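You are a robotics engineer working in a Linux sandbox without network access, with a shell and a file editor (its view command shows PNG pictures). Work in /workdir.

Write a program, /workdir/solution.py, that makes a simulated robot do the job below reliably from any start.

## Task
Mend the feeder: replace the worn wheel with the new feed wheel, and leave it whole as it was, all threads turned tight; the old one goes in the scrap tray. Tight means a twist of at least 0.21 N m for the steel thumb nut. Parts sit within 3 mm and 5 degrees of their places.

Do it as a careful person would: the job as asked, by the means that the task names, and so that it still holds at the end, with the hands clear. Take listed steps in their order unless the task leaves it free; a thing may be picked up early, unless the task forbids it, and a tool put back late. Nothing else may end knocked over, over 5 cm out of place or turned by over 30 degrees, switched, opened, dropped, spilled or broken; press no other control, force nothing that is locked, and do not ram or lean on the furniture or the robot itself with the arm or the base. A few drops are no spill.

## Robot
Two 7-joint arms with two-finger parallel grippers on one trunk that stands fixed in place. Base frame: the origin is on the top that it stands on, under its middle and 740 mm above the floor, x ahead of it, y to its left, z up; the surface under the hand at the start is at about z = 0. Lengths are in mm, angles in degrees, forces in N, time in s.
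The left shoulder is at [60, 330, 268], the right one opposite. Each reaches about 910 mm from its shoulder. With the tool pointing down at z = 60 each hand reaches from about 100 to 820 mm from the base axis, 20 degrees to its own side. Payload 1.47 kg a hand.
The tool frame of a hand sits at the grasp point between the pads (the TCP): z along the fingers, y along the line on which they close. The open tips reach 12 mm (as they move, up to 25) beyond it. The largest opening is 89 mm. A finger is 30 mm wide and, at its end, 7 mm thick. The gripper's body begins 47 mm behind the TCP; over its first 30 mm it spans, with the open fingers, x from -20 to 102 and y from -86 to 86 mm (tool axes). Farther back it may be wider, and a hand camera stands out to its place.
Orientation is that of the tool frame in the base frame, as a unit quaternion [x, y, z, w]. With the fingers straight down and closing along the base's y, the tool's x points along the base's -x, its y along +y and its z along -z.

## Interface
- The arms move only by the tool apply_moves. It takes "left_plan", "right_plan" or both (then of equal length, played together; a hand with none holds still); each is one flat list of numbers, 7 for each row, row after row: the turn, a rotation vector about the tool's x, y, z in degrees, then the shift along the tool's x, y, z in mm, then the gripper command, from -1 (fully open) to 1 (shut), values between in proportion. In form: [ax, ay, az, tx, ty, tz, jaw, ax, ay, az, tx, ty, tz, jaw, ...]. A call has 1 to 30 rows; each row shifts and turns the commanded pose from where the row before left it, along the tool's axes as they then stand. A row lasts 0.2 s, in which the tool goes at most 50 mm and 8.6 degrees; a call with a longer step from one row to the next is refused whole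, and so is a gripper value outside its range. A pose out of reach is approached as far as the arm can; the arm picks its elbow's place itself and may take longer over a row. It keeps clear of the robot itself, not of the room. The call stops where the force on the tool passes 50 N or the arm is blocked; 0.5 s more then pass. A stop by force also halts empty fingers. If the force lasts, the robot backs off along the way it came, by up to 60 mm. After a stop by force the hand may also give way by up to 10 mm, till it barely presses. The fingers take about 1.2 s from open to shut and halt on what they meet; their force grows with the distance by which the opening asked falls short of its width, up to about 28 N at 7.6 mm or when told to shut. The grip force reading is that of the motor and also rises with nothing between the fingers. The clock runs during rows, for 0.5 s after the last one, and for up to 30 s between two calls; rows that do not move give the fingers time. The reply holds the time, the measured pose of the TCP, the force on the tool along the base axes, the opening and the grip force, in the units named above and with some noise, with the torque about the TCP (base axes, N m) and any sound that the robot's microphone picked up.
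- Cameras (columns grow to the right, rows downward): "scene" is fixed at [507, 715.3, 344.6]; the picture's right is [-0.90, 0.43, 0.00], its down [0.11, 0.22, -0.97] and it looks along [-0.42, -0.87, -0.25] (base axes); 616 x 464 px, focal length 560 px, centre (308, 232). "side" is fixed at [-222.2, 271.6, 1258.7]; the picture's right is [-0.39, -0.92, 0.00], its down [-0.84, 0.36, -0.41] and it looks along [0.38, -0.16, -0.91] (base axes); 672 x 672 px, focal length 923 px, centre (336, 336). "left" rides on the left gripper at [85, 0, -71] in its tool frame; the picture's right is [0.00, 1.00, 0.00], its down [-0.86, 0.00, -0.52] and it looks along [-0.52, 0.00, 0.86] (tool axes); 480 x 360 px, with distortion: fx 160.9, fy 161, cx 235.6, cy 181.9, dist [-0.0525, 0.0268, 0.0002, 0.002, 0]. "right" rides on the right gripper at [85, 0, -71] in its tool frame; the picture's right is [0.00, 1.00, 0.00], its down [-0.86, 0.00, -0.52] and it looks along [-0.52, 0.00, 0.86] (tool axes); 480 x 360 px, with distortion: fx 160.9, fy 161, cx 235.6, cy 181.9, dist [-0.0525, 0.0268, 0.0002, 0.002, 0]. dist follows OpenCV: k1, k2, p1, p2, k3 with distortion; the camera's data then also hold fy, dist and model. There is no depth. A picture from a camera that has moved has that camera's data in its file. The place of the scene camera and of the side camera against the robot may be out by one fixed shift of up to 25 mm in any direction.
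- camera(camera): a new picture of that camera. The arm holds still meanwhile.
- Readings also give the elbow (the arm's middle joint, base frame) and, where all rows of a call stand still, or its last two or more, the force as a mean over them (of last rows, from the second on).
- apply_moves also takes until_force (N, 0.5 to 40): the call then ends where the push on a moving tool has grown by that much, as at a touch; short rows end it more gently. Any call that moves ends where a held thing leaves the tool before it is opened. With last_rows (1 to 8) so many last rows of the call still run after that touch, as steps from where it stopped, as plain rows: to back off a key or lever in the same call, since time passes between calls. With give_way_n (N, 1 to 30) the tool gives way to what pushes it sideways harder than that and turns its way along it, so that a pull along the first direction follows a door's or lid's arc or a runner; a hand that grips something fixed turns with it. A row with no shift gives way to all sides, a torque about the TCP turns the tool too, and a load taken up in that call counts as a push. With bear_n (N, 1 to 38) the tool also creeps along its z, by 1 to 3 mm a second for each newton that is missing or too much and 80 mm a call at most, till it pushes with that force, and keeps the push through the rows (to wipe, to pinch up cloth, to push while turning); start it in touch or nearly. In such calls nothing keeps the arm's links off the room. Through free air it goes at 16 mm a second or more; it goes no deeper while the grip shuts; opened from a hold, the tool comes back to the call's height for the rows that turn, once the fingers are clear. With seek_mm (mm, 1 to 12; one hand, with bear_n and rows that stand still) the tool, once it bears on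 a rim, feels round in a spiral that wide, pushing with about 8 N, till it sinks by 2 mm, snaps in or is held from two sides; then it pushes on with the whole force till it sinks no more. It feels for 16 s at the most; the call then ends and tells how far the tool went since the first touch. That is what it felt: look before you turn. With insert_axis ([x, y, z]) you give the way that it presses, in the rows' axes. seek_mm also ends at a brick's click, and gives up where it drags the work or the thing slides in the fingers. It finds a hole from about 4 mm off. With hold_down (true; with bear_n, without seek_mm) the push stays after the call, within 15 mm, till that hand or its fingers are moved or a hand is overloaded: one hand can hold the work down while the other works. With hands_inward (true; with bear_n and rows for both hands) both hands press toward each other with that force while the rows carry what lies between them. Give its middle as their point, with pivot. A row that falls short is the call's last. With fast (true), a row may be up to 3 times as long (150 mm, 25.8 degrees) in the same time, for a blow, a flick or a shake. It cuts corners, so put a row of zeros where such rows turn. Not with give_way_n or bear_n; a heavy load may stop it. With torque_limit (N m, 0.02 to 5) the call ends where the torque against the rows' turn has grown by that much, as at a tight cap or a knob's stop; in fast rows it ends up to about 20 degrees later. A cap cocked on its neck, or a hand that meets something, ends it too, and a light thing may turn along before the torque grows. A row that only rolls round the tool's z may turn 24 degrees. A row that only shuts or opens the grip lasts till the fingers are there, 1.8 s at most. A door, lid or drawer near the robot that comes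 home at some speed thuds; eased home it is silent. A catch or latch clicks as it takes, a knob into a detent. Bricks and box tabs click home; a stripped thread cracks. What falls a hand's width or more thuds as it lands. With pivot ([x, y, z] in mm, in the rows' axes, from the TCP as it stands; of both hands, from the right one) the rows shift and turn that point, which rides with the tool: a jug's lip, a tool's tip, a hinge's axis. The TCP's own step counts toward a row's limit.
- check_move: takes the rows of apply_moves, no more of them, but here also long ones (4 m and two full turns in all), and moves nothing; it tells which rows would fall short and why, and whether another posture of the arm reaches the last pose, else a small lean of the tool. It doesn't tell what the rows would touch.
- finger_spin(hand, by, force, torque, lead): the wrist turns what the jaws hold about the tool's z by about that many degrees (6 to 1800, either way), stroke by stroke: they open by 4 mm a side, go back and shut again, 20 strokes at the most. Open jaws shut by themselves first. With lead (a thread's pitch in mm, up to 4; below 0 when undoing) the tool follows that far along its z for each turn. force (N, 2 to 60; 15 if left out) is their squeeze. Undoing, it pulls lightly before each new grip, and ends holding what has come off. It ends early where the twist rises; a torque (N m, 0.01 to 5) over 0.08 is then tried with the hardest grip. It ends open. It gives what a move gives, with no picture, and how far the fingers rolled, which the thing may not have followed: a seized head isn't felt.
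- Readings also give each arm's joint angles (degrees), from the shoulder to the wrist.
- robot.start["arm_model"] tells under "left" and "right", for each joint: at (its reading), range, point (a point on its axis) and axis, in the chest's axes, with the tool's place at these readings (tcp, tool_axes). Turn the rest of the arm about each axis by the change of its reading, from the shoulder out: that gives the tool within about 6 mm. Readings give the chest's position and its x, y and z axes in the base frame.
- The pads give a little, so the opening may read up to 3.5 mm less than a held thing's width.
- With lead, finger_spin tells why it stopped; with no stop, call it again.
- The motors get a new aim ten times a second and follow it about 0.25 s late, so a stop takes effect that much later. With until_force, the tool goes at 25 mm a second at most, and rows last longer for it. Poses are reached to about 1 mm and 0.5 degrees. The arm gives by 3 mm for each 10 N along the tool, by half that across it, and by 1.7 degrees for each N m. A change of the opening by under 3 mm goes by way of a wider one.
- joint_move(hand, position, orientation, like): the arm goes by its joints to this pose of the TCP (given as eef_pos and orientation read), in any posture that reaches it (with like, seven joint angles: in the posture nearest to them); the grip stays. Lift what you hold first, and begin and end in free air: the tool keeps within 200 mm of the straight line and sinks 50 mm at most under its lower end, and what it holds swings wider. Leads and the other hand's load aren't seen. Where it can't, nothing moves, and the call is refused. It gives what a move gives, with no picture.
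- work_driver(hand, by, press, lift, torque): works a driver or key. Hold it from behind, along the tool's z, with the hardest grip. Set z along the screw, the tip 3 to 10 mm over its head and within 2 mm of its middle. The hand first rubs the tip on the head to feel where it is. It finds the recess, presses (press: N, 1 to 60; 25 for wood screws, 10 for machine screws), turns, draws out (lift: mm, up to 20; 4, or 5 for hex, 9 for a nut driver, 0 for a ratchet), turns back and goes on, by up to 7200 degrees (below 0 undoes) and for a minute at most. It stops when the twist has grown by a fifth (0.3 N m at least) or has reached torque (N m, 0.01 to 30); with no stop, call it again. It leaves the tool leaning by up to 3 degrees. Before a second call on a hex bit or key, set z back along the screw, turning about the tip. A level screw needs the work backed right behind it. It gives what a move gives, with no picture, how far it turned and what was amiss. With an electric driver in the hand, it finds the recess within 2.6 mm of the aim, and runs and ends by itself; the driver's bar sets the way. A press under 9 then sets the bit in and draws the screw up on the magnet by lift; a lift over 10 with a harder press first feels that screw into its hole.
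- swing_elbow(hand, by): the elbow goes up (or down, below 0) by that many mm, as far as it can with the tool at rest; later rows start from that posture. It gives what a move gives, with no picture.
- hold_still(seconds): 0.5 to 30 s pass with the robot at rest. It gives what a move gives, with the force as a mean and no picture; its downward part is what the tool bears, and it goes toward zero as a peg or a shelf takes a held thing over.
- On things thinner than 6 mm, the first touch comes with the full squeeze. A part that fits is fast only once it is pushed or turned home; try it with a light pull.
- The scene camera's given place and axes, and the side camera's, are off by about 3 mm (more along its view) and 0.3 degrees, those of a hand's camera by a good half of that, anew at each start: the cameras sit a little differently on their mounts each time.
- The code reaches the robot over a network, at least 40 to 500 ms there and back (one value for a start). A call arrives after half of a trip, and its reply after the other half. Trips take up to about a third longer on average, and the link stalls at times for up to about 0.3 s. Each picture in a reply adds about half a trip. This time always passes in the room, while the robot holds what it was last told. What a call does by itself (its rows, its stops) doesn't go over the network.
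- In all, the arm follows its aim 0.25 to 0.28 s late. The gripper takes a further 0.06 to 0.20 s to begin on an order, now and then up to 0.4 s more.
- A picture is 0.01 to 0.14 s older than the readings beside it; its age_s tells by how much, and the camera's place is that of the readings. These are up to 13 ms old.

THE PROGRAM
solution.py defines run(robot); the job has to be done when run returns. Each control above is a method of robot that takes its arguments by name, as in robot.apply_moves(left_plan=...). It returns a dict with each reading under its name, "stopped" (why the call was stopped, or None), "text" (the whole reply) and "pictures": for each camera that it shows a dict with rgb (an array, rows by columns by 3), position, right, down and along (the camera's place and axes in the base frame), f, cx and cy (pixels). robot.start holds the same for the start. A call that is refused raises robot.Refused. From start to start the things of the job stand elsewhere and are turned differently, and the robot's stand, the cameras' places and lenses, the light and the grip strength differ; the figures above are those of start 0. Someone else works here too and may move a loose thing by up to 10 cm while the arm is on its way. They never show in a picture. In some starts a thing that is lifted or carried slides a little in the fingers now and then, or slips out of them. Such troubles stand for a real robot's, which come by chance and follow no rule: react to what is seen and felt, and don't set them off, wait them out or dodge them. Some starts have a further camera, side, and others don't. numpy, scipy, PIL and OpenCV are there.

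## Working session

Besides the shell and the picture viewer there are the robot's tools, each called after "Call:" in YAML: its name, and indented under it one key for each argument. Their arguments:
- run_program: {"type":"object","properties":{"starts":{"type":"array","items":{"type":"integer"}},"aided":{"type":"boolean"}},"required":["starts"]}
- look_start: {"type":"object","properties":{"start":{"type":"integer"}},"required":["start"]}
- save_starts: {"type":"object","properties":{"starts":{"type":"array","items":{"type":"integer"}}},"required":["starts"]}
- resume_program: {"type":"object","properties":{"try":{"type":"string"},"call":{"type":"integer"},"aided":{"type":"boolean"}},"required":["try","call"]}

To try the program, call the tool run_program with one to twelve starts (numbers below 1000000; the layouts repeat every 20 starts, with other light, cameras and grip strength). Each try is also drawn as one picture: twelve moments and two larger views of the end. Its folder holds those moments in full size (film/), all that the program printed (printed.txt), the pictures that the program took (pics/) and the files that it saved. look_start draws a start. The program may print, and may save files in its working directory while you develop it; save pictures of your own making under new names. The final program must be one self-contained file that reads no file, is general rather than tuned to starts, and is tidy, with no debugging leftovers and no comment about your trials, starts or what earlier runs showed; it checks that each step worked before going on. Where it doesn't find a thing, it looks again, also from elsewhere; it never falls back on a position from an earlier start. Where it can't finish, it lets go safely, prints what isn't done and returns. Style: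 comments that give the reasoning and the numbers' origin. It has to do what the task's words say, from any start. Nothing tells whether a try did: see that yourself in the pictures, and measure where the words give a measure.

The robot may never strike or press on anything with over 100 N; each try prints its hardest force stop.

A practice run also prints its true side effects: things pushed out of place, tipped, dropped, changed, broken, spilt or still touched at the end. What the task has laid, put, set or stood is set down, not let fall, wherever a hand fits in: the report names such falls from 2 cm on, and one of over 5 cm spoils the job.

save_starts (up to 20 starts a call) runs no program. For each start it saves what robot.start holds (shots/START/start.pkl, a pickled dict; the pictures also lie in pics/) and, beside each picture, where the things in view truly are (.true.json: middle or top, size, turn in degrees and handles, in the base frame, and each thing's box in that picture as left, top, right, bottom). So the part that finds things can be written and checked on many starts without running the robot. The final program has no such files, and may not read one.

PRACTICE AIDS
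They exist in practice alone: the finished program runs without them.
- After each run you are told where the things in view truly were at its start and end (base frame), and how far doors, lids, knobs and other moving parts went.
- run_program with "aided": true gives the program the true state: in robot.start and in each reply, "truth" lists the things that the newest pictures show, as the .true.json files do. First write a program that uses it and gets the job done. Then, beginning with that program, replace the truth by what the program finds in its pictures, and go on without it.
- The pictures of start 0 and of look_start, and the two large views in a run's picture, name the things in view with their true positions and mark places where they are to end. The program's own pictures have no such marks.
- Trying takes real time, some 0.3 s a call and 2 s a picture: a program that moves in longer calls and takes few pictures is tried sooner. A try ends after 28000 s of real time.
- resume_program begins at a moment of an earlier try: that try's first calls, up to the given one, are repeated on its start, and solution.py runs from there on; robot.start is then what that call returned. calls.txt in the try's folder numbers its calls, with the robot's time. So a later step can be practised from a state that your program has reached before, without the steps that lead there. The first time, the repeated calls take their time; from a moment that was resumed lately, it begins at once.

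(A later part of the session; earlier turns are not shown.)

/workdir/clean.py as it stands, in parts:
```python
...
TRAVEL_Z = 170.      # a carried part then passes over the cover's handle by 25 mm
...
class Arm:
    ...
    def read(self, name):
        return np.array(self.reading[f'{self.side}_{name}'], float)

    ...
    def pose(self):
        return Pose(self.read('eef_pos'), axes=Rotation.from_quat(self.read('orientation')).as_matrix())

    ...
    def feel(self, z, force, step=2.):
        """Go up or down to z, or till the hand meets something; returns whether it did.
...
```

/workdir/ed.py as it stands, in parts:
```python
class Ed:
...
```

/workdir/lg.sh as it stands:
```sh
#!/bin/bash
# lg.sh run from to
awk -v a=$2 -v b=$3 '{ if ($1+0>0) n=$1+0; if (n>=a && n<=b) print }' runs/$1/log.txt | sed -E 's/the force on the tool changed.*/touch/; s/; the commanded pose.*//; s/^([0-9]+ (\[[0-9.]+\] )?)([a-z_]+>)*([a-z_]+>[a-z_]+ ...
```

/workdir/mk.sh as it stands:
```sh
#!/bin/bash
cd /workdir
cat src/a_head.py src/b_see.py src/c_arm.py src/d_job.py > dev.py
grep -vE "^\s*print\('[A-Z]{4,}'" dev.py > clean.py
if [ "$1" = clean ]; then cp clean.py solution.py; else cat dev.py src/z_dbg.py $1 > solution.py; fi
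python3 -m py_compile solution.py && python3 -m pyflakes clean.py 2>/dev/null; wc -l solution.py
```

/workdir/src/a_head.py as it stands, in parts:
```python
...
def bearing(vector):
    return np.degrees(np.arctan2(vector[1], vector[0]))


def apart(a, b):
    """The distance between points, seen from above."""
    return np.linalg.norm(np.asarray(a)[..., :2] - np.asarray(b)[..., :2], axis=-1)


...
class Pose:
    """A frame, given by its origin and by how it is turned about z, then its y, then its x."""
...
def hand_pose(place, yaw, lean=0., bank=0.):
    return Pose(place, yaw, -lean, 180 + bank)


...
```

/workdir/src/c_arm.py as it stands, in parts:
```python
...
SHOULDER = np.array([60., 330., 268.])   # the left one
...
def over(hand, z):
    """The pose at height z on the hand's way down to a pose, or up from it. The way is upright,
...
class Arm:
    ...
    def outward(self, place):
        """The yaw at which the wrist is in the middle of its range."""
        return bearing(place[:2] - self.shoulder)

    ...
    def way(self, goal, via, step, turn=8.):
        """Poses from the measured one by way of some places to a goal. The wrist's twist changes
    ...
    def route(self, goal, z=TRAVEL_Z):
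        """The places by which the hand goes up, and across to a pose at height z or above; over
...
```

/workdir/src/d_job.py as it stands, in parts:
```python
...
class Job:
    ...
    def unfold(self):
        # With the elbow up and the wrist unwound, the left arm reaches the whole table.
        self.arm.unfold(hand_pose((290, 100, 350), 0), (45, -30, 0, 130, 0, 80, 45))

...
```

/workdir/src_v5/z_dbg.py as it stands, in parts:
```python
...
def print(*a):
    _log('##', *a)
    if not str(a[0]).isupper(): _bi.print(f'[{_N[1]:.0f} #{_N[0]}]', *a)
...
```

```bash
cd /workdir; cp good_v5.py solution.py; for s in 8 11 0 14 4 16; do echo == $s; grep -E "^## (DROP|LOCATE|Trouble)" runs/046_start$s/log.txt | head -9; done; ./lg.sh 046_start8 106 135 260 | grep -v PIC
```

```text
== 8
## DROP first thumb nut -71 91
## Trouble: dropped on purpose.
## LOCATE first thumb nut [ 85.18 254.54  11.  ] 0 0 0.62
## Trouble: the left arm did not get to [ 86. 248.  33.]: it fell short.
## DROP first thumb nut -78 91
## Trouble: dropped on purpose.
## LOCATE first thumb nut [ 80.08 241.79  12.8 ] 90 -60 0.52
## Trouble: the part slipped in the fingers.
## LOCATE first thumb nut [109.22 230.99  11.  ] 0 0 0.62
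== 11
## DROP first thumb nut 88 90
## Trouble: dropped on purpose.
## LOCATE first thumb nut [ 64.24 405.49  11.  ] 0 0 0.64
## Trouble: the left arm did not get to [ 63. 418.  28.]: it fell short.
## Trouble: the fingers have no room at the first thumb nut.
## LOCATE first thumb nut [ 64.09 405.44  11.  ] 0 0 0.66
## Trouble: the left arm did not get to [ 66. 418.  28.]: it fell short.
## Trouble: the fingers have no room at the first thumb nut.
## LOCATE first thumb nut [ 64.51 405.57  11.  ] 0 0 0.63
== 0
## DROP first thumb nut 84 87
## Trouble: dropped on purpose.
## LOCATE first thumb nut [147.18 747.14  13.02] 50 93 0.15
## LOCATE first thumb nut [-233.75  150.7    12.8 ] 90 -16 0.28
## LOCATE first thumb nut [-265.98  605.89   13.02] 50 122 0.26
## LOCATE first thumb nut [-232.18  137.99   12.8 ] 90 1 0.27
## LOCATE first thumb nut [-251.92   24.34   12.8 ] 90 -125 0.13
## LOCATE first thumb nut [ -6.15 -94.32  13.02] 50 -11 0.27
## Trouble: the first thumb nut is nowhere to be seen.
== 14
## DROP first thumb nut -74 94
## Trouble: dropped on purpose.
## LOCATE first thumb nut [ 77.41 249.64  11.  ] 0 0 0.66
## DROP first thumb nut 74 91
## Trouble: dropped on purpose.
## LOCATE first thumb nut [ 88.1  397.58  11.  ] 0 0 0.6
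## Trouble: the left arm did not get to [ 93. 411.  28.]: it fell short.
## Trouble: the fingers have no room at the first thumb nut.
## LOCATE first thumb nut [ 87.93 397.45  11.  ] 0 0 0.63
== 4
## DROP first thumb nut 43 94
## Trouble: dropped on purpose.
## LOCATE first thumb nut [120.53 384.21  11.  ] 0 0 0.59
## Trouble: the left arm did not get to [126. 391.  33.]: it fell short.
## Trouble: the fingers have no room at the first thumb nut.
## LOCATE first thumb nut [120.69 384.03  11.  ] 0 0 0.6
## Trouble: the left arm did not get to [126. 390.  33.]: it fell short.
## Trouble: the fingers have no room at the first thumb nut.
## LOCATE first thumb nut [120.57 384.05  11.  ] 0 0 0.58
== 16
## DROP first thumb nut 82 92
## Trouble: dropped on purpose.
## LOCATE first thumb nut [ 88.1  401.44  13.02] 50 -25 0.52
## Trouble: the left arm did not get to [114. 479. 148.]: it fell short.
## Trouble: the left arm did not get to [118. 490. 170.]: it fell short.
## Trouble: the left arm did not get to [118. 490. 170.]: it fell short.
## Trouble: the left arm did not get to [118. 490. 170.]: it fell short.
## Trouble: the left arm did not get to [118. 490. 170.]: it fell short.
## Trouble: the left arm did not get to [118. 490. 170.]: it fell short.
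## SEARCH 0.63 177 [((0.62), 0, 0), ((0.54), 50, -1), ((0.47), 90, -1), ((0.48), 180, 0), ((0.32), 0, 8), ((0.39), 50, 7), ((0.35), 90, 7), ((0.53), 180, 8)]
## LOCATE first thumb nut [ 85.18 254.54  11.  ] 0 0 0.62
107 pick_up>choose>reaches CHK : row 9 (row 9: the arm would meet the robot's body; short by 60.0 mm and 0.0 degree
108 pick_up>choose>reaches CHK : row 9 (row 9: the arm would meet the robot's body; short by 60.0 mm and 0.0 degree
109 pick_up>choose>reaches CHK : row 9 (row 9: the arm would meet the robot's body; short by 48.0 mm and 0.0 degree
110 pick_up>choose>reaches CHK : row 10 (row 10: the arm would meet the robot's body; short by 81.0 mm and 0.0 degr
111 pick_up>choose>reaches CHK : row 8 (row 8: the arm would meet the robot's body; short by 84.0 mm and 0.0 degree
112 pick_up>choose>reaches CHK : row 11 (row 11: the arm would meet the robot's body; short by 92.0 mm and 0.0 degr
114 [188.4] pick_up>travel>move [109.1, 173.5, 170.0] h-73.0 tl [-8.3 27.6] F [0.0, 0.3, 0.0] w 42.1 J 32,-40,38,154,15,90,-20  
116 [190.0] pick_up>move [94.1, 222.4, 84.4] h-72.9 tl [-8.4 27.5] F [-0.2, 0.5, 0.1] w 42.1 J 37,-40,42,170,22,75,-21  
118 [191.6] reach_round>settle>move [89.4, 236.8, 52.8] h-72.9 tl [-8.5 27.2] F [-0.2, 0.5, 0.7] w 42.1 J 42,-35,40,175,22,66,-18  
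119 [192.4] reach_round>settle>move [91.4, 235.8, 54.0] h-72.8 tl [-8.5 27.1] F [-0.3, 0.0, -0.1] w 42.1 J 41,-35,40,175,22,67,-18  
120 [193.2] reach_round>settle>move [90.0, 236.0, 53.6] h-72.3 tl [-8.7 27.5] F [0.2, -0.4, 0.8] w 42.1 J 41,-34,40,175,22,67,-17  
121 [195.6] take>reach_round>feel [89.2, 236.9, 51.5] h-72.3 tl [-8.7 27.5] F [1.2, 0.3, 0.0] w 42.1 J 41,-34,40,175,22,66,-17  
## Trouble: the left arm did not get to [ 86. 248.  33.]: it fell short.
122 [201.8] recover>feel [110.7, 170.4, 170.7] h-72.3 tl [-8.7 27.5] F [0.6, -0.5, -0.2] w 42.1 J 36,-36,34,154,13,89,-17  
123 [203.3] recover>unfold>unfold [108.9, 170.3, 350.7] h-72.3 tl [-8.7 27.3] F [0.8, -0.4, 0.1] w 42.1 J 36,-39,25,126,6,119,-19  
124 [204.3] recover>unfold>unfold [129.7, 109.7, 349.6] h-72.3 tl [-8.8 27.5] F [0.4, -0.2, 0.4] w 42.1 J 33,-26,31,117,6,115,-14  
125 [206.2] recover>unfold>unfold [290.0, 99.6, 349.7] h-0.2 tl [-0.2  0.1] F [-0.1, -1.2, -0.1] w 42.1 J 43,-29,2,124,1,85,44  
126 pick_up>choose>reaches CHK : row 8 (row 8: the arm would meet the robot's body; short by 35.0 mm and 0.0 degree
127 pick_up>choose>reaches CHK : row 8 (row 8: the arm would meet the robot's body; short by 36.0 mm and 0.0 degree
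128 pick_up>choose>reaches CHK : row 8 (row 8: the arm would meet the robot's body; short by 71.0 mm and 0.0 degree
129 pick_up>choose>reaches CHK : row 9 (row 9: the arm would meet the robot's body; short by 43.0 mm and 0.0 degree
130 pick_up>choose>reaches CHK : row 8 (row 8: the arm would meet the robot's body; short by 24.0 mm and 0.0 degree
131 pick_up>choose>reaches CHK : row 8 (row 8: the arm would meet the robot's body; short by 23.0 mm and 0.0 degree
132 pick_up>choose>reaches CHK : row 8 (row 8: the arm would meet the robot's body; short by 81.0 mm and 0.0 degree
133 pick_up>choose>reaches CHK : row 9 (row 9: the arm would meet the robot's body; short by 46.0 mm and 0.0 degree
134 pick_up>choose>reaches CHK : row 7 (row 7: the arm would meet the robot's body; short by 34.0 mm and 0.0 degree
```

```bash
cd /workdir; ./lg.sh 046_start11 106 140 260 | grep -v PIC; echo; ./lg.sh 046_start4 104 125 260 | grep -v PIC; echo;  ./lg.sh 046_start16 112 134 300 | grep -v PIC
```

```text
106 pick_up>choose>reaches CHK : row 9 (row 9: the arm would meet the robot's body; short by 78.0 mm and 0.0 degree
107 pick_up>choose>reaches CHK : row 10 (row 10: the arm would meet the robot's body; short by 86.0 mm and 0.0 degr
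108 pick_up>choose>reaches CHK : row 9 (row 9: the arm would meet the robot's body; short by 79.0 mm and 0.0 degree
109 pick_up>choose>reaches CHK : row 1, 2, 3, 4, 5, 9 (row 1: the arm would meet the robot's body; short by 8.0 mm 
110 pick_up>choose>reaches CHK : row 1, 2, 3, 4, 5, 9 (row 1: the arm would meet the robot's body; short by 8.0 mm 
111 pick_up>choose>reaches CHK : row 10 (row 10: the arm would meet the robot's body; short by 31.0 mm and 0.0 degr
112 pick_up>choose>reaches CHK : row 1, 2, 3, 4, 5, 8 (row 1: the arm would meet the robot's body; short by 8.0 mm 
113 [223.6] unfold>unfold [-22.3, 495.5, 348.2] h226.0 tl [0. 0.] F [0.1, 0.5, -0.5] w 88.9 J -72,-64,-19,138,-18,104,140  
114 [224.9] unfold>unfold [-40.9, 538.6, 351.7] h226.1 tl [ 0.3 -0. ] F [0.2, -0.5, 0.2] w 88.9 J -70,-56,-24,134,-20,99,138  
115 [228.6] unfold>unfold [289.9, 99.5, 349.5] h-0.2 tl [0.2 0.1] F [-0.5, -0.2, -0.1] w 88.9 J 43,-30,2,124,1,85,44  
116 rescue>choose>reaches CHK : row 19 (row 19: the arm would meet the robot's body; short by 23.0 mm and 0.0 degr
117 rescue>choose>reaches CHK : row 13 (row 13: the arm would meet the robot's body; short by 8.0 mm and 0.0 degre
118 rescue>choose>reaches CHK : row 19 (row 19: the arm would meet the robot's body; short by 16.0 mm and 0.0 degr
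119 rescue>choose>reaches CHK : row 19 (row 19: the arm would meet the robot's body; short by 12.0 mm and 0.0 degr
121 [237.8] rescue>travel>move [62.4, 497.6, 350.8] h-84.6 tl [  4.5 -48.4] F [0.3, 0.0, -0.3] w 41.8 J 22,-98,-55,118,-4,133,-71  
122 [239.6] rescue>travel>move [66.2, 495.5, 169.9] h-85.7 tl [  3.5 -48.6] F [1.1, -0.6, -0.4] w 41.8 J 6,-96,-81,133,-30,127,-100  
123 [241.3] reach_round>settle>move [66.8, 431.3, 48.8] h-85.5 tl [  3.9 -48.4] F [-0.4, -0.4, 0.4] w 41.8 J -8,-95,-102,147,-50,118,-112  
124 [242.4] reach_round>settle>move [63.0, 431.4, 49.6] h-84.8 tl [  4.3 -48.3] F [-0.3, -0.4, -0.5] w 41.8 J -8,-95,-101,147,-50,118,-112  
125 [243.4] reach_round>settle>move [63.4, 429.8, 49.4] h-85.3 tl [  4.1 -48.3] F [0.0, 1.0, 0.8] w 41.8 J -8,-95,-101,148,-51,118,-113  
126 [245.5] take>reach_round>feel [62.3, 425.8, 43.3] h-85.3 tl [  4.1 -48.3] F [-0.6, -0.1, -0.3] w 41.8 J -9,-95,-102,148,-52,118,-113  {"row 6 (row 6: the arm would meet the robot's body; short by 4.0 mm and 0.0 degrees)"}
## Trouble: the left arm did not get to [ 63. 418.  28.]: it fell short.
127 [252.2] recover>feel [64.9, 498.5, 168.4] h-85.3 tl [  4.1 -48.3] F [0.0, -0.3, 0.4] w 41.8 J 4,-89,-82,134,-29,123,-108  
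128 [254.0] recover>unfold>unfold [64.9, 499.3, 351.0] h-85.4 tl [  4.1 -48.2] F [-0.8, -0.1, -0.7] w 41.8 J 9,-75,-63,119,-3,132,-99  
129 [255.3] recover>unfold>unfold [68.3, 558.6, 350.6] h-85.3 tl [  4.2 -48.4] F [0.0, 0.0, -1.3] w 41.8 J 19,-73,-68,106,-7,135,-101  
130 [259.1] recover>unfold>unfold [289.7, 99.5, 349.3] h-0.1 tl [-0.1  0.1] F [0.0, -0.2, 0.0] w 41.8 J 42,-29,2,124,1,85,44  
131 [260.2] unfold>unfold [289.7, 100.2, 350.8] h-0.1 tl [-0.1  0. ] F [0.1, -0.2, 0.4] w 41.8 J 42,-30,2,124,1,85,44  
132 [261.3] unfold>unfold [285.4, 104.0, 350.3] h-0.1 tl [-0.1  0. ] F [-0.6, -0.5, -0.6] w 41.8 J 42,-31,2,125,1,86,44  
133 [262.4] unfold>unfold [289.9, 100.1, 349.7] h-0.1 tl [-0.1  0. ] F [0.2, 0.2, 0.4] w 41.8 J 42,-30,2,124,1,85,44  
134 rescue>choose>reaches CHK : row 19 (row 19: the arm would meet the robot's body; short by 41.0 mm and 0.0 degr
135 rescue>choose>reaches CHK : row 13 (row 13: the arm would meet the robot's body; short by 24.0 mm and 0.0 degr
136 rescue>choose>reaches CHK : row 19 (row 19: the arm would meet the robot's body; short by 36.0 mm and 0.0 degr
137 rescue>choose>reaches CHK : row 19 (row 19: the arm would meet the robot's body; short by 32.0 mm and 0.0 degr
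138 rescue>choose>reaches CHK : row 13 (row 13: the arm would meet the robot's body; short by 18.0 mm and 0.0 degr
139 rescue>choose>reaches CHK : row 19 (row 19: the arm would meet the robot's body; short by 29.0 mm and 0.0 degr
140 rescue>choose>reaches CHK : row 19 (row 19: the arm would meet the robot's body; short by 37.0 mm and 0.0 degr

104 pick_up>choose>reaches CHK : row 8 (row 8: the arm would meet the robot's body; short by 76.0 mm and 0.0 degree
105 pick_up>choose>reaches CHK : row 10 (row 10: the arm would meet the robot's body; short by 77.0 mm and 0.0 degr
106 pick_up>choose>reaches CHK : row 9 (row 9: the arm would meet the robot's body; short by 7.0 mm and 0.0 degrees
108 [194.0] pick_up>travel>move [178.8, 444.8, 170.8] h47.1 tl [-19.4 -21.2] F [-0.9, 0.5, -0.7] w 41.7 J 21,-60,-58,152,-28,100,43  
110 [195.8] pick_up>move [142.7, 407.7, 82.9] h47.3 tl [-19.6 -21.1] F [-0.7, 0.4, -0.5] w 41.7 J 12,-62,-67,168,-41,89,43  
112 [197.5] reach_round>settle>move [134.5, 400.1, 55.5] h46.8 tl [-19.4 -20.6] F [0.0, 0.4, 0.4] w 41.7 J 11,-60,-73,172,-47,84,42  
113 [198.4] reach_round>settle>move [134.6, 400.1, 55.6] h46.7 tl [-19.5 -20.6] F [-1.2, 0.0, 0.0] w 41.7 J 11,-61,-73,171,-47,85,42  
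114 [199.3] reach_round>settle>move [134.6, 400.0, 55.6] h46.7 tl [-19.5 -20.6] F [0.2, -1.3, -0.4] w 41.7 J 11,-61,-73,171,-47,85,42  {"row 1 (row 1: the arm would meet the robot's body; short by 3.0 mm and 1.0 degrees)"}
115 [200.2] reach_round>settle>move [134.6, 400.0, 55.6] h46.7 tl [-19.5 -20.6] F [0.4, 0.3, 0.5] w 41.7 J 11,-61,-73,171,-47,85,42  
116 [201.4] take>reach_round>feel [134.6, 400.0, 55.6] h46.7 tl [-19.5 -20.6] F [0.4, 0.1, 0.6] w 41.7 J 11,-61,-73,171,-47,85,42  {"row 3 (row 3: the arm would meet the robot's body; short by 3.0 mm and 0.0 degrees)"}
## Trouble: the left arm did not get to [126. 391.  33.]: it fell short.
117 [207.5] recover>feel [179.7, 447.5, 170.7] h46.6 tl [-19.4 -20.4] F [0.6, 0.0, 0.0] w 41.7 J 21,-60,-58,152,-29,99,43  
118 [209.2] recover>unfold>unfold [180.7, 448.6, 350.3] h46.7 tl [-19.2 -20.4] F [-0.7, 0.0, -0.9] w 41.7 J 25,-55,-41,125,-12,122,46  
119 [210.3] recover>unfold>unfold [223.5, 491.8, 348.2] h46.8 tl [-19.5 -20.6] F [-0.1, 0.3, -0.8] w 41.7 J 32,-46,-51,117,-16,120,40  
120 [212.3] recover>unfold>unfold [289.7, 99.7, 349.9] h-0.0 tl [-0.3  0.2] F [0.0, 0.1, 0.7] w 41.7 J 42,-29,2,124,1,85,44  
121 pick_up>choose>reaches CHK : row 11 (row 11: the arm would meet the robot's body; short by 46.0 mm and 0.0 degr
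122 pick_up>choose>reaches CHK : row 11 (row 11: the arm would meet the robot's body; short by 46.0 mm and 0.0 degr
123 pick_up>choose>reaches CHK : row 11 (row 11: the arm would meet the robot's body; short by 57.0 mm and 0.0 degr
124 pick_up>choose>reaches CHK : row 11 (row 11: the arm would meet the robot's body; short by 51.0 mm and 0.0 degr
125 pick_up>choose>reaches CHK : row 11 (row 11: the arm would meet the robot's body; short by 82.0 mm and 0.0 degr

112 [195.9] unfold>unfold [-17.9, 548.5, 349.3] h218.9 tl [0.1 0. ] F [0.6, -0.3, 0.3] w 88.5 J -63,-56,-25,134,-20,99,138  
113 [199.0] unfold>unfold [289.6, 100.0, 349.9] h0.0 tl [0.  0.2] F [-0.7, 0.8, -0.6] w 88.5 J 43,-30,2,124,1,85,44  
114 rescue>choose>reaches CHK : row 12 (row 12: the arm would meet the robot's body; short by 8.0 mm and 0.0 degre
115 rescue>choose>reaches CHK : row 18 (row 18: the arm would meet the robot's body; short by 29.0 mm and 0.0 degr
116 rescue>choose>reaches CHK : row 12 (row 12: the arm would meet the robot's body; short by 9.0 mm and 0.0 degre
117 rescue>choose>reaches CHK : row 12 (row 12: the arm would meet the robot's body; short by 16.0 mm and 0.0 degr
119 [207.0] rescue>travel>move [115.4, 491.8, 348.0] h260.7 tl [ -7.7 -48. ] F [0.5, 0.6, 1.0] w 41.9 J 38,-99,-56,119,-5,132,-71  
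120 [208.8] rescue>travel>move [116.8, 492.0, 169.3] h260.1 tl [ -8.4 -48. ] F [-0.2, 0.2, 0.1] w 41.9 J 23,-98,-81,132,-30,127,-99  
121 [210.3] reach_round>settle>move [98.4, 432.7, 61.2] h260.2 tl [ -8.4 -48. ] F [0.7, 0.7, 0.8] w 41.9 J 9,-96,-99,146,-48,118,-110  
122 [211.2] reach_round>settle>move [97.1, 434.0, 60.4] h260.1 tl [ -8.2 -47.8] F [-0.1, -0.2, 0.2] w 41.9 J 9,-96,-99,146,-48,118,-111  
123 [214.4] take>reach_round>feel [91.7, 420.2, 31.9] h260.5 tl [ -8.1 -47.7] F [0.2, -0.4, -0.3] w 41.9 J 6,-96,-104,148,-54,117,-112  
124 [215.3] reach_round>settle>move [91.4, 416.2, 27.0] h260.1 tl [ -8.2 -47.9] F [1.0, -0.1, -0.8] w 41.9 J 6,-96,-106,148,-55,117,-113  
125 [216.2] reach_round>settle>move [89.7, 416.5, 27.8] h260.6 tl [ -8.1 -48.1] F [0.3, -0.3, 0.0] w 41.9 J 6,-96,-106,148,-55,117,-113  
126 [217.0] reach_round>settle>move [90.3, 418.2, 26.9] h260.1 tl [ -8.2 -47.9] F [0.7, 0.2, 0.5] w 41.9 J 6,-96,-106,148,-55,117,-113  
127 [217.9] reach_round>settle>move [91.4, 416.3, 28.0] h260.7 tl [ -7.9 -48. ] F [0.6, -0.2, -0.7] w 41.9 J 6,-96,-106,148,-55,117,-112  
128 [219.4] take>close_on>jaws [91.3, 416.3, 28.1] h260.6 tl [ -8.1 -48.1] F [-0.4, -0.1, 1.7] w 26.4 J 6,-96,-106,148,-55,117,-112  
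129 [220.5] rescue>take>feel [91.3, 416.3, 28.1] h260.6 tl [ -8.1 -48.1] F [-0.2, -0.9, 0.2] w 26.4 J 6,-96,-106,148,-55,117,-112  {"row 2 (row 2: the arm would meet the robot's body; short by 4.0 mm and 0.0 degrees)"}
130 [221.3] rescue>take>feel [91.3, 416.3, 28.1] h260.7 tl [ -7.9 -48. ] F [0.5, 0.3, 1.1] w 26.4 J 6,-96,-106,148,-55,117,-112  {"row 1 (row 1: the arm would meet the robot's body; short by 4.0 mm and 0.0 degrees)"}
## Trouble: the left arm did not get to [114. 479. 148.]: it fell short.
131 [222.2] recover>jaws [91.3, 416.3, 28.1] h260.7 tl [ -7.9 -48. ] F [0.3, -0.5, 0.6] w 26.4 J 6,-96,-106,148,-55,117,-112  
132 [223.1] recover>feel [91.3, 416.3, 28.1] h260.7 tl [ -7.9 -48. ] F [0.1, -0.1, 0.9] w 26.4 J 6,-96,-106,148,-55,117,-112  {"row 1 (row 1: the arm would meet the robot's body; short by 5.0 mm and 0.0 degrees)"}
133 [223.9] recover>feel [91.3, 416.3, 28.1] h260.7 tl [ -7.9 -48. ] F [0.2, 0.2, 0.6] w 26.4 J 6,-96,-106,148,-55,117,-112  {"row 1 (row 1: the arm would meet the robot's body; short by 5.0 mm and 0.0 degrees)"}
## Trouble: the left arm did not get to [118. 490. 170.]: it fell short.
134 [224.8] recover>jaws [91.3, 416.3, 28.1] h260.7 tl [ -7.9 -48. ] F [-0.1, 0.3, 1.2] w 26.4 J 6,-96,-106,148,-55,117,-112  
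```

```bash
cd /workdir; ./lg.sh 046_start8 135 200 230 | grep -vE "PIC|CHK|views_round|unfold" ; ./lg.sh 046_start14 110 140 230 | grep -vE "PIC|CHK|views_round|unfold"; sed -n 126,130p runs/046_start16/calls.txt | cut -c1-200; cat > v/q.py <<'E'


def _run(robot):
    job = Job(robot); arm = job.arm; arm.jaw = 1.
    print(arm.read('joint angles'), arm.read('elbow'))
    for _ in range(2):
        arm.reading = robot.swing_elbow(hand='left', by=300)
        print(arm.read('joint angles'), arm.read('elbow'), arm.pose.place, arm.reading['text'][:200])
    arm.feel(TRAVEL_Z, 12, 5)
    print(arm.read('joint angles'), arm.read('elbow'), arm.pose.place, arm.width)
E
./mk.sh v/q.py
```

```text
136 [210.8] pick_up>travel>move [88.9, 168.8, 348.8] h-87.8 tl [-0.8 28.4] F [0.8, 0.7, 0.1] w 42.1 J 71,-36,9,128,-1,117,-11  
137 [212.4] pick_up>travel>move [86.7, 169.0, 170.7] h-87.8 tl [-1.3 29.1] F [-0.3, 0.2, 0.2] w 42.1 J 72,-32,11,154,2,87,-9  
139 [214.0] pick_up>move [88.1, 219.6, 82.4] h-88.5 tl [-1.  28.3] F [1.1, 0.7, 0.1] w 42.1 J 73,-33,10,172,2,70,-9  
141 [215.3] reach_round>settle>move [85.4, 233.2, 54.1] h-87.8 tl [-0.9 28.3] F [-0.7, -0.5, -0.3] w 42.1 J 73,-30,11,176,2,63,-8  
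142 [216.1] reach_round>settle>move [85.5, 234.7, 53.6] h-88.0 tl [-0.7 28.9] F [0.8, 0.6, -1.1] w 42.1 J 73,-29,11,176,2,63,-8  
143 [218.4] take>reach_round>feel [84.6, 246.5, 32.1] h-88.0 tl [-0.8 28.9] F [0.7, 0.7, 0.1] w 42.1 J 73,-26,12,179,2,57,-8  
144 [219.2] reach_round>settle>move [84.8, 247.8, 32.2] h-87.9 tl [-1.3 28.5] F [-0.5, -0.7, -1.4] w 42.1 J 73,-27,11,180,2,57,-8  
145 [220.4] take>close_on>jaws [84.1, 247.5, 32.2] h-87.8 tl [-1.3 28.5] F [-1.1, -0.1, 1.1] w 27.8 J 73,-27,11,179,2,57,-8  
146 [221.9] pick_up>take>feel [84.3, 240.9, 43.9] h-87.8 tl [-1.3 28.5] F [-0.3, -0.1, -0.7] w 27.8 J 73,-29,11,178,3,60,-8  
151 [233.9] _park2>travel>move [129.4, 147.1, 351.3] h148.6 tl [-30.7  18.8] F [0.3, 0.1, -1.0] w 27.2 J 129,-54,-50,124,-3,114,-112  
152 [235.4] _park2>travel>move [102.4, 156.2, 350.7] h110.1 tl [-14.2  38.2] F [-0.4, -0.9, -0.5] w 27.2 J 153,-49,-56,120,-6,127,-132  
153 [237.6] _park2>travel>move [101.2, 154.8, 170.3] h110.1 tl [-13.8  38.1] F [-0.8, -1.4, -1.4] w 27.2 J 155,-51,-74,141,-23,102,-137  
154 [239.4] _park2>move [86.1, 222.1, 46.1] h110.3 tl [-14.  38.] F [-0.5, -0.1, -0.6] w 27.2 J 153,-51,-92,159,-40,84,-138  
## DROP first thumb nut -78 91
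155 [240.7] _park2>jaws [85.9, 222.2, 46.2] h110.1 tl [-13.8  38. ] F [-1.1, 0.1, 0.0] w 42.5 J 153,-51,-92,159,-40,84,-138  
## Trouble: dropped on purpose.
156 [242.3] recover>jaws [86.0, 222.2, 46.2] h110.1 tl [-13.8  38. ] F [-0.3, 0.2, 0.8] w 0.0 J 153,-51,-92,159,-40,84,-138  
157 [248.7] recover>feel [102.2, 153.5, 169.0] h110.1 tl [-13.8  38. ] F [-0.3, 1.2, 0.6] w 0.0 J 155,-51,-74,141,-23,102,-138  
## SEARCH 0.55 94 [((0.39), 0, 0), ((0.43), 50, -1), ((0.52), 90, -1), ((0.28), 180, 0)]
## LOCATE first thumb nut [ 80.08 241.79  12.8 ] 90 -60 0.52
179 [294.2] rescue>travel>move [130.8, 146.0, 349.0] h150.6 tl [-38.7  21.6] F [0.1, -0.1, 0.5] w 42.9 J 138,-61,-60,123,-0,115,-104  
180 [295.6] rescue>travel>move [109.3, 150.6, 349.1] h120.4 tl [-24.4  41.7] F [-0.4, 0.3, 0.9] w 42.9 J 160,-58,-67,117,-1,128,-114  
181 [297.2] rescue>travel>move [110.2, 153.4, 169.1] h120.4 tl [-24.7  42. ] F [1.0, -0.5, 0.4] w 42.9 J 162,-66,-87,134,-22,111,-123  
182 [298.6] reach_round>settle>move [92.1, 208.2, 59.8] h120.4 tl [-24.6  42. ] F [-0.1, 0.3, 0.7] w 42.9 J 158,-69,-102,146,-38,99,-126  
183 [299.3] reach_round>settle>move [92.3, 211.4, 61.1] h120.4 tl [-24.6  41.6] F [0.7, -1.4, 0.6] w 42.9 J 156,-69,-101,147,-39,99,-126  
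184 [300.1] reach_round>settle>move [94.2, 210.1, 60.0] h120.4 tl [-24.6  42.1] F [-0.3, -0.8, -0.8] w 42.9 J 157,-69,-102,146,-38,99,-126  
185 [300.9] reach_round>settle>move [91.7, 211.3, 60.0] h120.3 tl [-24.5  41.9] F [-1.1, 0.6, 0.2] w 42.9 J 157,-69,-102,147,-39,99,-126  
186 [304.1] take>reach_round>feel [86.8, 230.0, 27.5] h120.3 tl [-24.5  41.9] F [0.5, 0.5, 0.1] w 42.9 J 156,-70,-108,150,-45,96,-126  
187 [304.9] reach_round>settle>move [88.6, 228.1, 27.7] h120.3 tl [-24.6  42.1] F [-0.4, 0.6, -0.2] w 42.9 J 157,-70,-108,149,-44,96,-126  
188 [306.2] take>close_on>jaws [88.6, 228.0, 27.6] h120.3 tl [-24.5  42.1] F [0.0, -0.1, 0.9] w 25.8 J 157,-70,-108,149,-44,96,-126  
189 [312.8] rescue>take>feel [102.9, 173.6, 132.5] h120.4 tl [-24.5  42. ] F [-0.7, 0.0, -0.5] w 25.8 J 160,-67,-90,139,-27,107,-124  
190 [314.4] rescue>take>feel [105.5, 163.8, 151.1] h120.3 tl [-24.5  42.1] F [-0.8, 0.0, -0.8] w 25.8 J 161,-66,-88,136,-24,109,-124  
192 [315.7] _park2>park>carry_over>carry_to>travel>rise>move [108.5, 152.9, 169.9] h120.3 tl [-24.5  42.1] F [-0.9, 0.3, -0.4] w 25.8 J 162,-65,-86,134,-22,111,-123  
193 [319.6] _park2>park>carry_over>carry_to>travel>move [253.2, 245.4, 168.7] h225.7 tl [-19.4 -19.9] F [-0.2, 0.1, -0.9] w 0.2 J 70,-75,-63,157,-30,84,-87 STOP row 16 (left hand): the held thing left the tool
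## Trouble: the part slipped in the fingers.
194 [320.4] recover>jaws [253.4, 245.4, 168.9] h225.7 tl [-19.5 -19.9] F [0.0, -0.4, -0.1] w 0.2 J 70,-75,-63,157,-30,84,-87  
## SEARCH 0.69 176 [((0.66), 0, 0), ((0.56), 50, -1), ((0.52), 90, -1), ((0.51), 180, 0)]
## LOCATE first thumb nut [ 77.41 249.64  11.  ] 0 0 0.66
121 [227.3] pick_up>travel>move [93.3, 167.2, 170.3] h-78.4 tl [-5.7 28.2] F [0.3, -0.3, 0.4] w 41.4 J 39,-38,37,154,14,89,-19  
123 [229.6] pick_up>move [83.4, 218.4, 84.2] h-78.4 tl [-5.7 28.2] F [0.0, 1.2, -0.2] w 41.4 J 43,-40,41,170,21,75,-20  
125 [231.9] reach_round>settle>move [79.7, 231.6, 55.5] h-78.8 tl [-5.8 27.7] F [0.1, -0.4, 0.1] w 41.4 J 48,-35,39,175,22,67,-18  
126 [232.8] reach_round>settle>move [81.3, 230.6, 53.5] h-78.2 tl [-5.8 28.1] F [0.1, 0.9, 0.3] w 41.4 J 47,-33,40,174,21,66,-17  
127 [233.8] reach_round>settle>move [81.2, 230.5, 52.6] h-78.3 tl [-5.7 28.1] F [0.9, -0.2, 0.0] w 41.4 J 47,-33,40,174,21,66,-17  
128 [234.8] reach_round>settle>move [80.8, 231.6, 52.3] h-78.9 tl [-5.4 28.1] F [0.3, 0.0, -0.2] w 41.4 J 47,-34,40,175,21,66,-17  
129 [237.2] take>reach_round>feel [78.3, 242.5, 33.7] h-78.8 tl [-5.5 28.1] F [-0.4, -0.5, 0.1] w 41.4 J 55,-28,32,178,17,59,-12  
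130 [238.2] reach_round>settle>move [77.6, 243.5, 31.5] h-78.2 tl [-5.8 28.1] F [0.7, 0.4, 0.2] w 41.4 J 54,-28,32,178,17,58,-12  
131 [239.2] reach_round>settle>move [77.9, 243.2, 33.0] h-78.3 tl [-5.7 28.1] F [0.4, 0.8, 0.2] w 41.4 J 54,-28,32,178,17,59,-12  
132 [240.7] take>close_on>jaws [77.3, 243.9, 32.4] h-78.6 tl [-5.8 28. ] F [-0.5, 0.4, 0.5] w 27.8 J 55,-28,32,178,18,59,-13  
133 [242.3] pick_up>take>feel [79.8, 237.2, 44.7] h-78.6 tl [-5.8 28.1] F [-0.3, 0.1, -0.3] w 27.8 J 54,-30,31,176,16,62,-13  
138 [254.0] _park2>travel>move [106.5, 505.0, 351.4] h261.9 tl [ -5.8 -40. ] F [0.1, 0.5, 0.6] w 27.8 J 45,-101,-44,116,-11,137,-65  
139 [256.4] _park2>travel>move [106.4, 503.6, 170.1] h261.6 tl [ -5.9 -40.2] F [-0.5, 0.4, 0.5] w 27.8 J 18,-98,-73,137,-36,126,-102  
140 [258.3] _park2>move [87.9, 435.6, 44.8] h261.6 tl [ -5.8 -40.1] F [-0.3, -0.4, -1.1] w 27.8 J -1,-96,-96,155,-57,116,-114  
## DROP first thumb nut 74 91
126 217.0 s apply_moves
127 217.9 s apply_moves
128 219.4 s apply_moves
129 220.5 s apply_moves
130 221.3 s apply_moves
1678 solution.py
```

Call:
resume_program:
  try: "046_start16"
  call: 130

```text
start 16: the program crashed; ended at 226 s after 4 calls; force stops 0; side effects: feeder nut2 is still touched; picture: runs/047_start16/film.png
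truly, at the start (base frame, mm): feeder cover middle [343.0, 180.0, 98.0], turned -90.0 degrees; feed wheel middle [190.0, 53.0, 9.0], turned 98.0 degrees; pinch roller middle [373.0, 180.0, 57.0], turned -90.0 degrees; steel thumb nut middle [312.0, 252.0, 97.0], turned -90.0 degrees; steel thumb nut middle [312.0, 108.0, 97.0], turned -90.0 degrees; worn wheel middle [320.0, 180.0, 57.0], turned -90.0 degrees; scrap tray top [296.0, -136.0, 4.0], turned -95.0 degrees; leaflet middle [583.0, 133.0, 133.0], turned -91.0 degrees; scrap tray middle [296.0, -136.0, 14.0], turned -95.0 degrees
truly, at the end (base frame, mm): feeder cover middle [343.0, 180.0, 98.0], turned -90.0 degrees; feed wheel middle [190.0, 53.0, 9.0], turned 98.0 degrees; pinch roller middle [373.0, 180.0, 57.0], turned -90.0 degrees; steel thumb nut middle [312.0, 252.0, 97.0], turned -90.0 degrees; steel thumb nut middle [89.0, 402.0, 13.0], turned 82.0 degrees; worn wheel middle [320.0, 180.0, 57.0], turned -90.0 degrees; scrap tray top [296.0, -136.0, 4.0], turned -95.0 degrees
[0 #0] [   5.5  -96.2 -105.8  148.2  -54.8  117.  -112.4] [-222.2  410.2  221.2]
[223 #1] [  38.3  -25.8 -122.5  155.1  -17.2   72.8 -159.1] [-32.4 458.5 519. ] [ 91.5 416.5  28.8] time_s: 223.3
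left_eef_pos: [91.5, 416.5, 28.8]
left_orientation: [-0.565, 0.666, -0.313, -0.372]
left_wrist_force: [0.2, 0.4, 0.6]
left_wrist_torque: [0.0, 0.03, -0.03]
left_gripper_width: 16.1
left_
[225 #2] [  58.   -17.  -138.8  155.6   -7.6   70.4 -168.6] [ 23.5 449.4 538. ] [ 91.5 416.2  28.8] time_s: 224.6
left_eef_pos: [91.5, 416.2, 28.8]
left_orientation: [-0.566, 0.666, -0.314, -0.372]
left_wrist_force: [0.8, -0.6, 0.9]
left_wrist_torque: [-0.01, 0.01, 0.02]
left_gripper_width: 16.1
lef
Traceback (most recent call last):
  File "solution.py", line 1664, in run
    try: _run(_Spy(robot))
         ~~~~^^^^^^^^^^^^^
  File "solution.py", line 1677, in _run
    arm.feel(TRAVEL_Z, 12, 5)
    ~~~~~~~~^^^^^^^^^^^^^^^^^
  File "solution.py", line 745, in feel
    self.check_arrival(goal)
    ~~~~~~~~~~~~~~~~~~^^^^^^
  File "solution.py", line 722, in check_arrival
    raise Mishap(f'the {self.side} arm did not get to {np.round(place)}: {stopped or "it fell short"}')
<run_path>.Mishap: the left arm did not get to [118. 490. 170.]: it fell short
```

```bash
cd /workdir; cp good_v5.py solution.py; cat runs/047_start16/log.txt | cut -c1-330 | head -20
```

```text
## [   5.5  -96.2 -105.8  148.2  -54.8  117.  -112.4] [-222.2  410.2  221.2]
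1 [223.3]  [91.5, 416.5, 28.8] h260.5 tl [ -8.1 -48. ] F [0.2, 0.4, 0.6] Tz -0.03 w 16.1 g 24.9 J 38,-26,-122,155,-17,73,-159  
## [  38.3  -25.8 -122.5  155.1  -17.2   72.8 -159.1] [-32.4 458.5 519. ] [ 91.5 416.5  28.8] time_s: 223.3
left_eef_pos: [91.5, 416.5, 28.8]
left_orientation: [-0.565, 0.666, -0.313, -0.372]
left_wrist_force: [0.2, 0.4, 0.6]
left_wrist_torque: [0.0, 0.03, -0.03]
left_gripper_width: 16.1
left_
2 [224.6]  [91.5, 416.2, 28.8] h260.6 tl [ -8.  -48.1] F [0.8, -0.6, 0.9] Tz 0.02 w 16.1 g 24.6 J 58,-17,-139,156,-8,70,-169  {'left hand out of reach, approached as far as the arm can': 'row 1'}
## [  58.   -17.  -138.8  155.6   -7.6   70.4 -168.6] [ 23.5 449.4 538. ] [ 91.5 416.2  28.8] time_s: 224.6
left_eef_pos: [91.5, 416.2, 28.8]
left_orientation: [-0.566, 0.666, -0.314, -0.372]
left_wrist_force: [0.8, -0.6, 0.9]
left_wrist_torque: [-0.01, 0.01, 0.02]
left_gripper_width: 16.1
lef
3 [225.4] feel [91.9, 418.0, 28.8] h260.7 tl [ -7.9 -48. ] F [0.3, 0.4, 0.1] Tz -0.02 w 16.1 g 24.9 J 58,-17,-139,155,-8,71,-168  {'left hand out of reach, approached as far as the arm can': "row 1 (row 1: the arm would meet the robot's body; short by 3.0 mm and 0.0 degrees)"}
4 [226.3] feel [91.8, 417.7, 28.8] h260.7 tl [ -7.9 -48. ] F [0.6, 0.6, 0.5] Tz 0.0 w 16.1 g 25.2 J 58,-17,-139,155,-8,71,-168  {'left hand out of reach, approached as far as the arm can': "row 1 (row 1: the arm would meet the robot's body; short by 5.0 mm and 0.0 degrees)"}
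Traceback (most recent call last):
```

```bash
cd /workdir; ./lg.sh 046_start0 170 200 260 | grep -vE "PIC"; cat > e52.py <<'E'
from ed import Ed
with Ed('c_arm.py') as e:
    e("apart(hand.place, SHOULDER), 1.8)", "apart(hand.place, SHOULDER), 1)")
    e("""        rows = self.rows(self.way(above, self.route(above), 60., 20.) + [goal])
""", """        # In one long row the arm would find postures that it does not find on the true way down.
        down = [over(goal, z) for z in goal.z + (TRAVEL_Z - goal.z) * np.array([.6, .35, .2, .1, 0])]
        rows = self.rows(self.way(above, self.route(above), 70., 22.) + down)
""")
with Ed('d_job.py') as e:
    e("rises = (0, 20, 50, 80) if", "rises = (0, 20, 50, 80, 110) if")
    e("""                self.unfold()
            next_step""", """                self.unfold(np.clip(self.arm.outward(part.pose.place), -45, 90))
            next_step""")
    e("""    def unfold(self):
        # With the elbow up and the wrist unwound, the left arm reaches the whole table.
        self.arm.unfold(hand_pose((290, 100, 350), 0), (45, -30, 0, 130, 0, 80, 45))
""", """    def unfold(self, toward=-45.):
        \"\"\"Get the elbow up and the wrist unwound, with the arm pointing toward a bearing. From the
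        usual one it reaches the whole table, though on the far left its elbow sinks.\"\"\"
        place = Pose(SHOULDER, toward)((325, 0, 82))
        self.arm.unfold(hand_pose(place, 0), (-toward, -30, 0, 130, 0, 80, -toward))
""")
E
python3 e52.py; ./mk.sh v/p.py
```

```text
171 [368.3] views_round>travel>move [-177.3, 53.4, 171.3] h119.0 tl [0.1 0.4] F [-0.3, -0.1, -0.1] w 89.3 J 137,-16,-6,143,-2,53,-109  
174 [373.2] views_round>travel>move [-173.3, -67.6, 171.5] h200.1 tl [ 0.2 -0.2] F [-0.1, -0.6, 0.1] w 89.3 J 17,-64,79,119,62,86,-83  
176 locate>views_round>reaches CHK : row 1, 2, 3, 4, 5, 6 (row 1: the arm would meet the robot's body; short by 4.0 mm 
177 locate>views_round>reaches CHK : row 1, 2, 3, 4, 5, 6, 7, 8, 9, 10, 11, 12 (row 1: the arm would meet the robot's b
## SEARCH 0.28 38 [((0.18), 0, 0), ((0.27), 50, -1), ((0.18), 90, -1), ((0.16), 180, 0)]
## LOCATE first thumb nut [ -6.15 -94.32  13.02] 50 -11 0.27
## SEARCH 0.21 155 [((0.17), 0, 0), ((0.19), 50, -1), ((0.2), 90, -1), ((0.17), 180, 0)]
## Trouble: the first thumb nut is nowhere to be seen.
178 [388.1] recover>unfold>unfold [-172.9, -66.7, 232.4] h200.1 tl [-0.2 -0. ] F [0.7, -0.3, 0.4] w 89.3 J 1,-94,56,111,80,123,-92  {"row 2 (row 2: the arm would meet the robot's body; short by 12.0 mm and 0.0 degrees)"}
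179 [389.4] recover>unfold>unfold [-155.3, -36.6, 260.9] h200.1 tl [-0.2 -0.2] F [0.2, -0.2, -0.3] w 89.3 J -3,-98,46,114,79,133,-97  {"row 2 (row 2: the arm would meet the robot's body; short by 29.0 mm and 0.0 degrees)"}
180 recover>unfold>unfold joint_move REFUSED it found no way there; nothing moved
181 locate>views_round>reaches CHK : row 1, 2, 3, 4, 5, 6, 7, 8, 9, 10, 11, 12, 13, 14, 15, 16, 17, 18, 19, 20, 21, 22,
182 locate>views_round>reaches CHK : row 1, 2, 3, 4, 5, 6, 7, 8, 9, 10, 11, 12, 13, 14 (row 1: the arm would meet the r
183 locate>views_round>reaches CHK : row 1, 2, 3, 4, 5, 6, 7, 8, 9, 10, 11, 12, 13 (row 1: the arm would meet the robot
184 [392.0] look_from>travel>move [-155.2, -36.9, 267.8] h200.6 tl [-0.2 -0. ] F [-0.2, -0.7, -0.2] w 89.3 J -3,-97,46,113,78,134,-97  {"row 1 (row 1: the arm would meet the robot's body; short by 12.0 mm and 2.0 degrees)"}
185 [392.8] look_from>travel>move [-162.0, -48.9, 267.5] h205.1 tl [-0.1 -0. ] F [0.1, 0.1, -0.2] w 89.3 J -4,-97,46,110,80,133,-91  {"row 1 (row 1: the arm would meet the robot's body; short by 6.0 mm and 2.0 degrees)"}
## Trouble: the left arm did not get to [290. 100. 320.]: it fell short.
186 [393.7] recover>unfold>unfold [-161.6, -48.9, 276.2] h205.0 tl [-0.2 -0.2] F [0.0, 0.2, -0.1] w 89.3 J -6,-97,44,109,80,135,-91  {"row 1 (row 1: the arm would meet the robot's body; short by 18.0 mm and 0.0 degrees)"}
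187 [394.5] recover>unfold>unfold [-156.9, -40.1, 281.9] h205.0 tl [-0.2 -0.2] F [0.5, 0.6, -0.1] w 89.3 J -6,-96,44,110,79,136,-92  {"row 1 (row 1: the arm would meet the robot's body; short by 23.0 mm and 0.0 degrees)"}
188 recover>unfold>unfold joint_move REFUSED it found no way there; nothing moved
189 locate>views_round>reaches CHK : row 1, 2, 3, 4, 5, 6, 7, 8, 9, 10, 11, 12, 13, 14, 15, 16, 17, 18, 19, 20, 21, 22,
190 locate>views_round>reaches CHK : row 1, 2, 3, 4, 5, 6, 7, 8, 9, 10, 11, 12, 13, 14, 15 (row 1: the arm would meet t
191 locate>views_round>reaches CHK : row 1, 2, 3, 4, 5, 6, 7, 8, 9, 10, 11, 12, 13, 14 (row 1: the arm would meet the r
192 [396.8] look_from>travel>move [-156.7, -40.4, 284.5] h205.7 tl [-0.2 -0.1] F [-0.7, 0.2, -0.3] w 89.3 J -6,-96,43,110,78,136,-92  {"row 1 (row 1: the arm would meet the robot's body; short by 17.0 mm and 2.0 degrees)"}
193 [397.7] look_from>travel>move [-160.6, -46.9, 284.9] h207.5 tl [-0.2 -0.1] F [-0.2, 0.3, 0.8] w 89.3 J -6,-96,44,108,80,136,-89  {"row 1 (row 1: the arm would meet the robot's body; short by 13.0 mm and 4.0 degrees)"}
## Trouble: the left arm did not get to [290. 100. 320.]: it fell short.
194 [398.5] recover>unfold>unfold [-161.4, -46.6, 291.5] h207.5 tl [-0.2 -0.1] F [-0.5, 0.1, 0.4] w 89.3 J -7,-95,43,107,79,136,-89  {"row 1 (row 1: the arm would meet the robot's body; short by 25.0 mm and 0.0 degrees)"}
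195 [399.4] recover>unfold>unfold [-158.8, -41.9, 293.7] h207.7 tl [-0.1 -0.1] F [0.3, 0.8, 0.6] w 89.3 J -6,-95,43,108,78,136,-90  {"row 1 (row 1: the arm would meet the robot's body; short by 28.0 mm and 0.0 degrees)"}
196 [404.0] recover>unfold>unfold [290.3, 99.8, 350.2] h0.1 tl [-0.3 -0.1] F [0.9, 0.8, -0.1] w 89.3 J 43,-29,2,124,1,85,44  
198 [407.8] views_round>travel>move [166.3, 482.6, 349.7] h-55.5 tl [ 0.8 -0. ] F [-0.4, -0.2, 0.9] w 89.3 J 43,-87,-25,133,-33,128,-36  
199 [409.5] views_round>travel>move [167.2, 478.3, 168.9] h-55.5 tl [-0.6 -0.2] F [0.6, -0.2, 0.4] w 89.3 J 21,-106,-47,164,-52,116,-47  
1701 solution.py
```

```bash
cd /workdir; cat > e53.py <<'E'
from ed import Ed
with Ed('c_arm.py') as e:
    e("""        # A joint move swings the camera round and may sink by 50 mm, so the hand first goes up
        # and is drawn in, away from the wall. For that the wrist must not be at its end.
""", """        # A joint move swings the camera round and may sink by 50 mm, so the hand first goes up
        # and is drawn in, away from the wall. For that neither elbow nor wrist may be at its end.
        if self.read('elbow')[2] < SHOULDER[2]:
            self.reading = self.robot.swing_elbow(hand=self.side, by=150)
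""")
E
python3 e53.py; ./mk.sh v/p.py
```

```text
1703 solution.py
```

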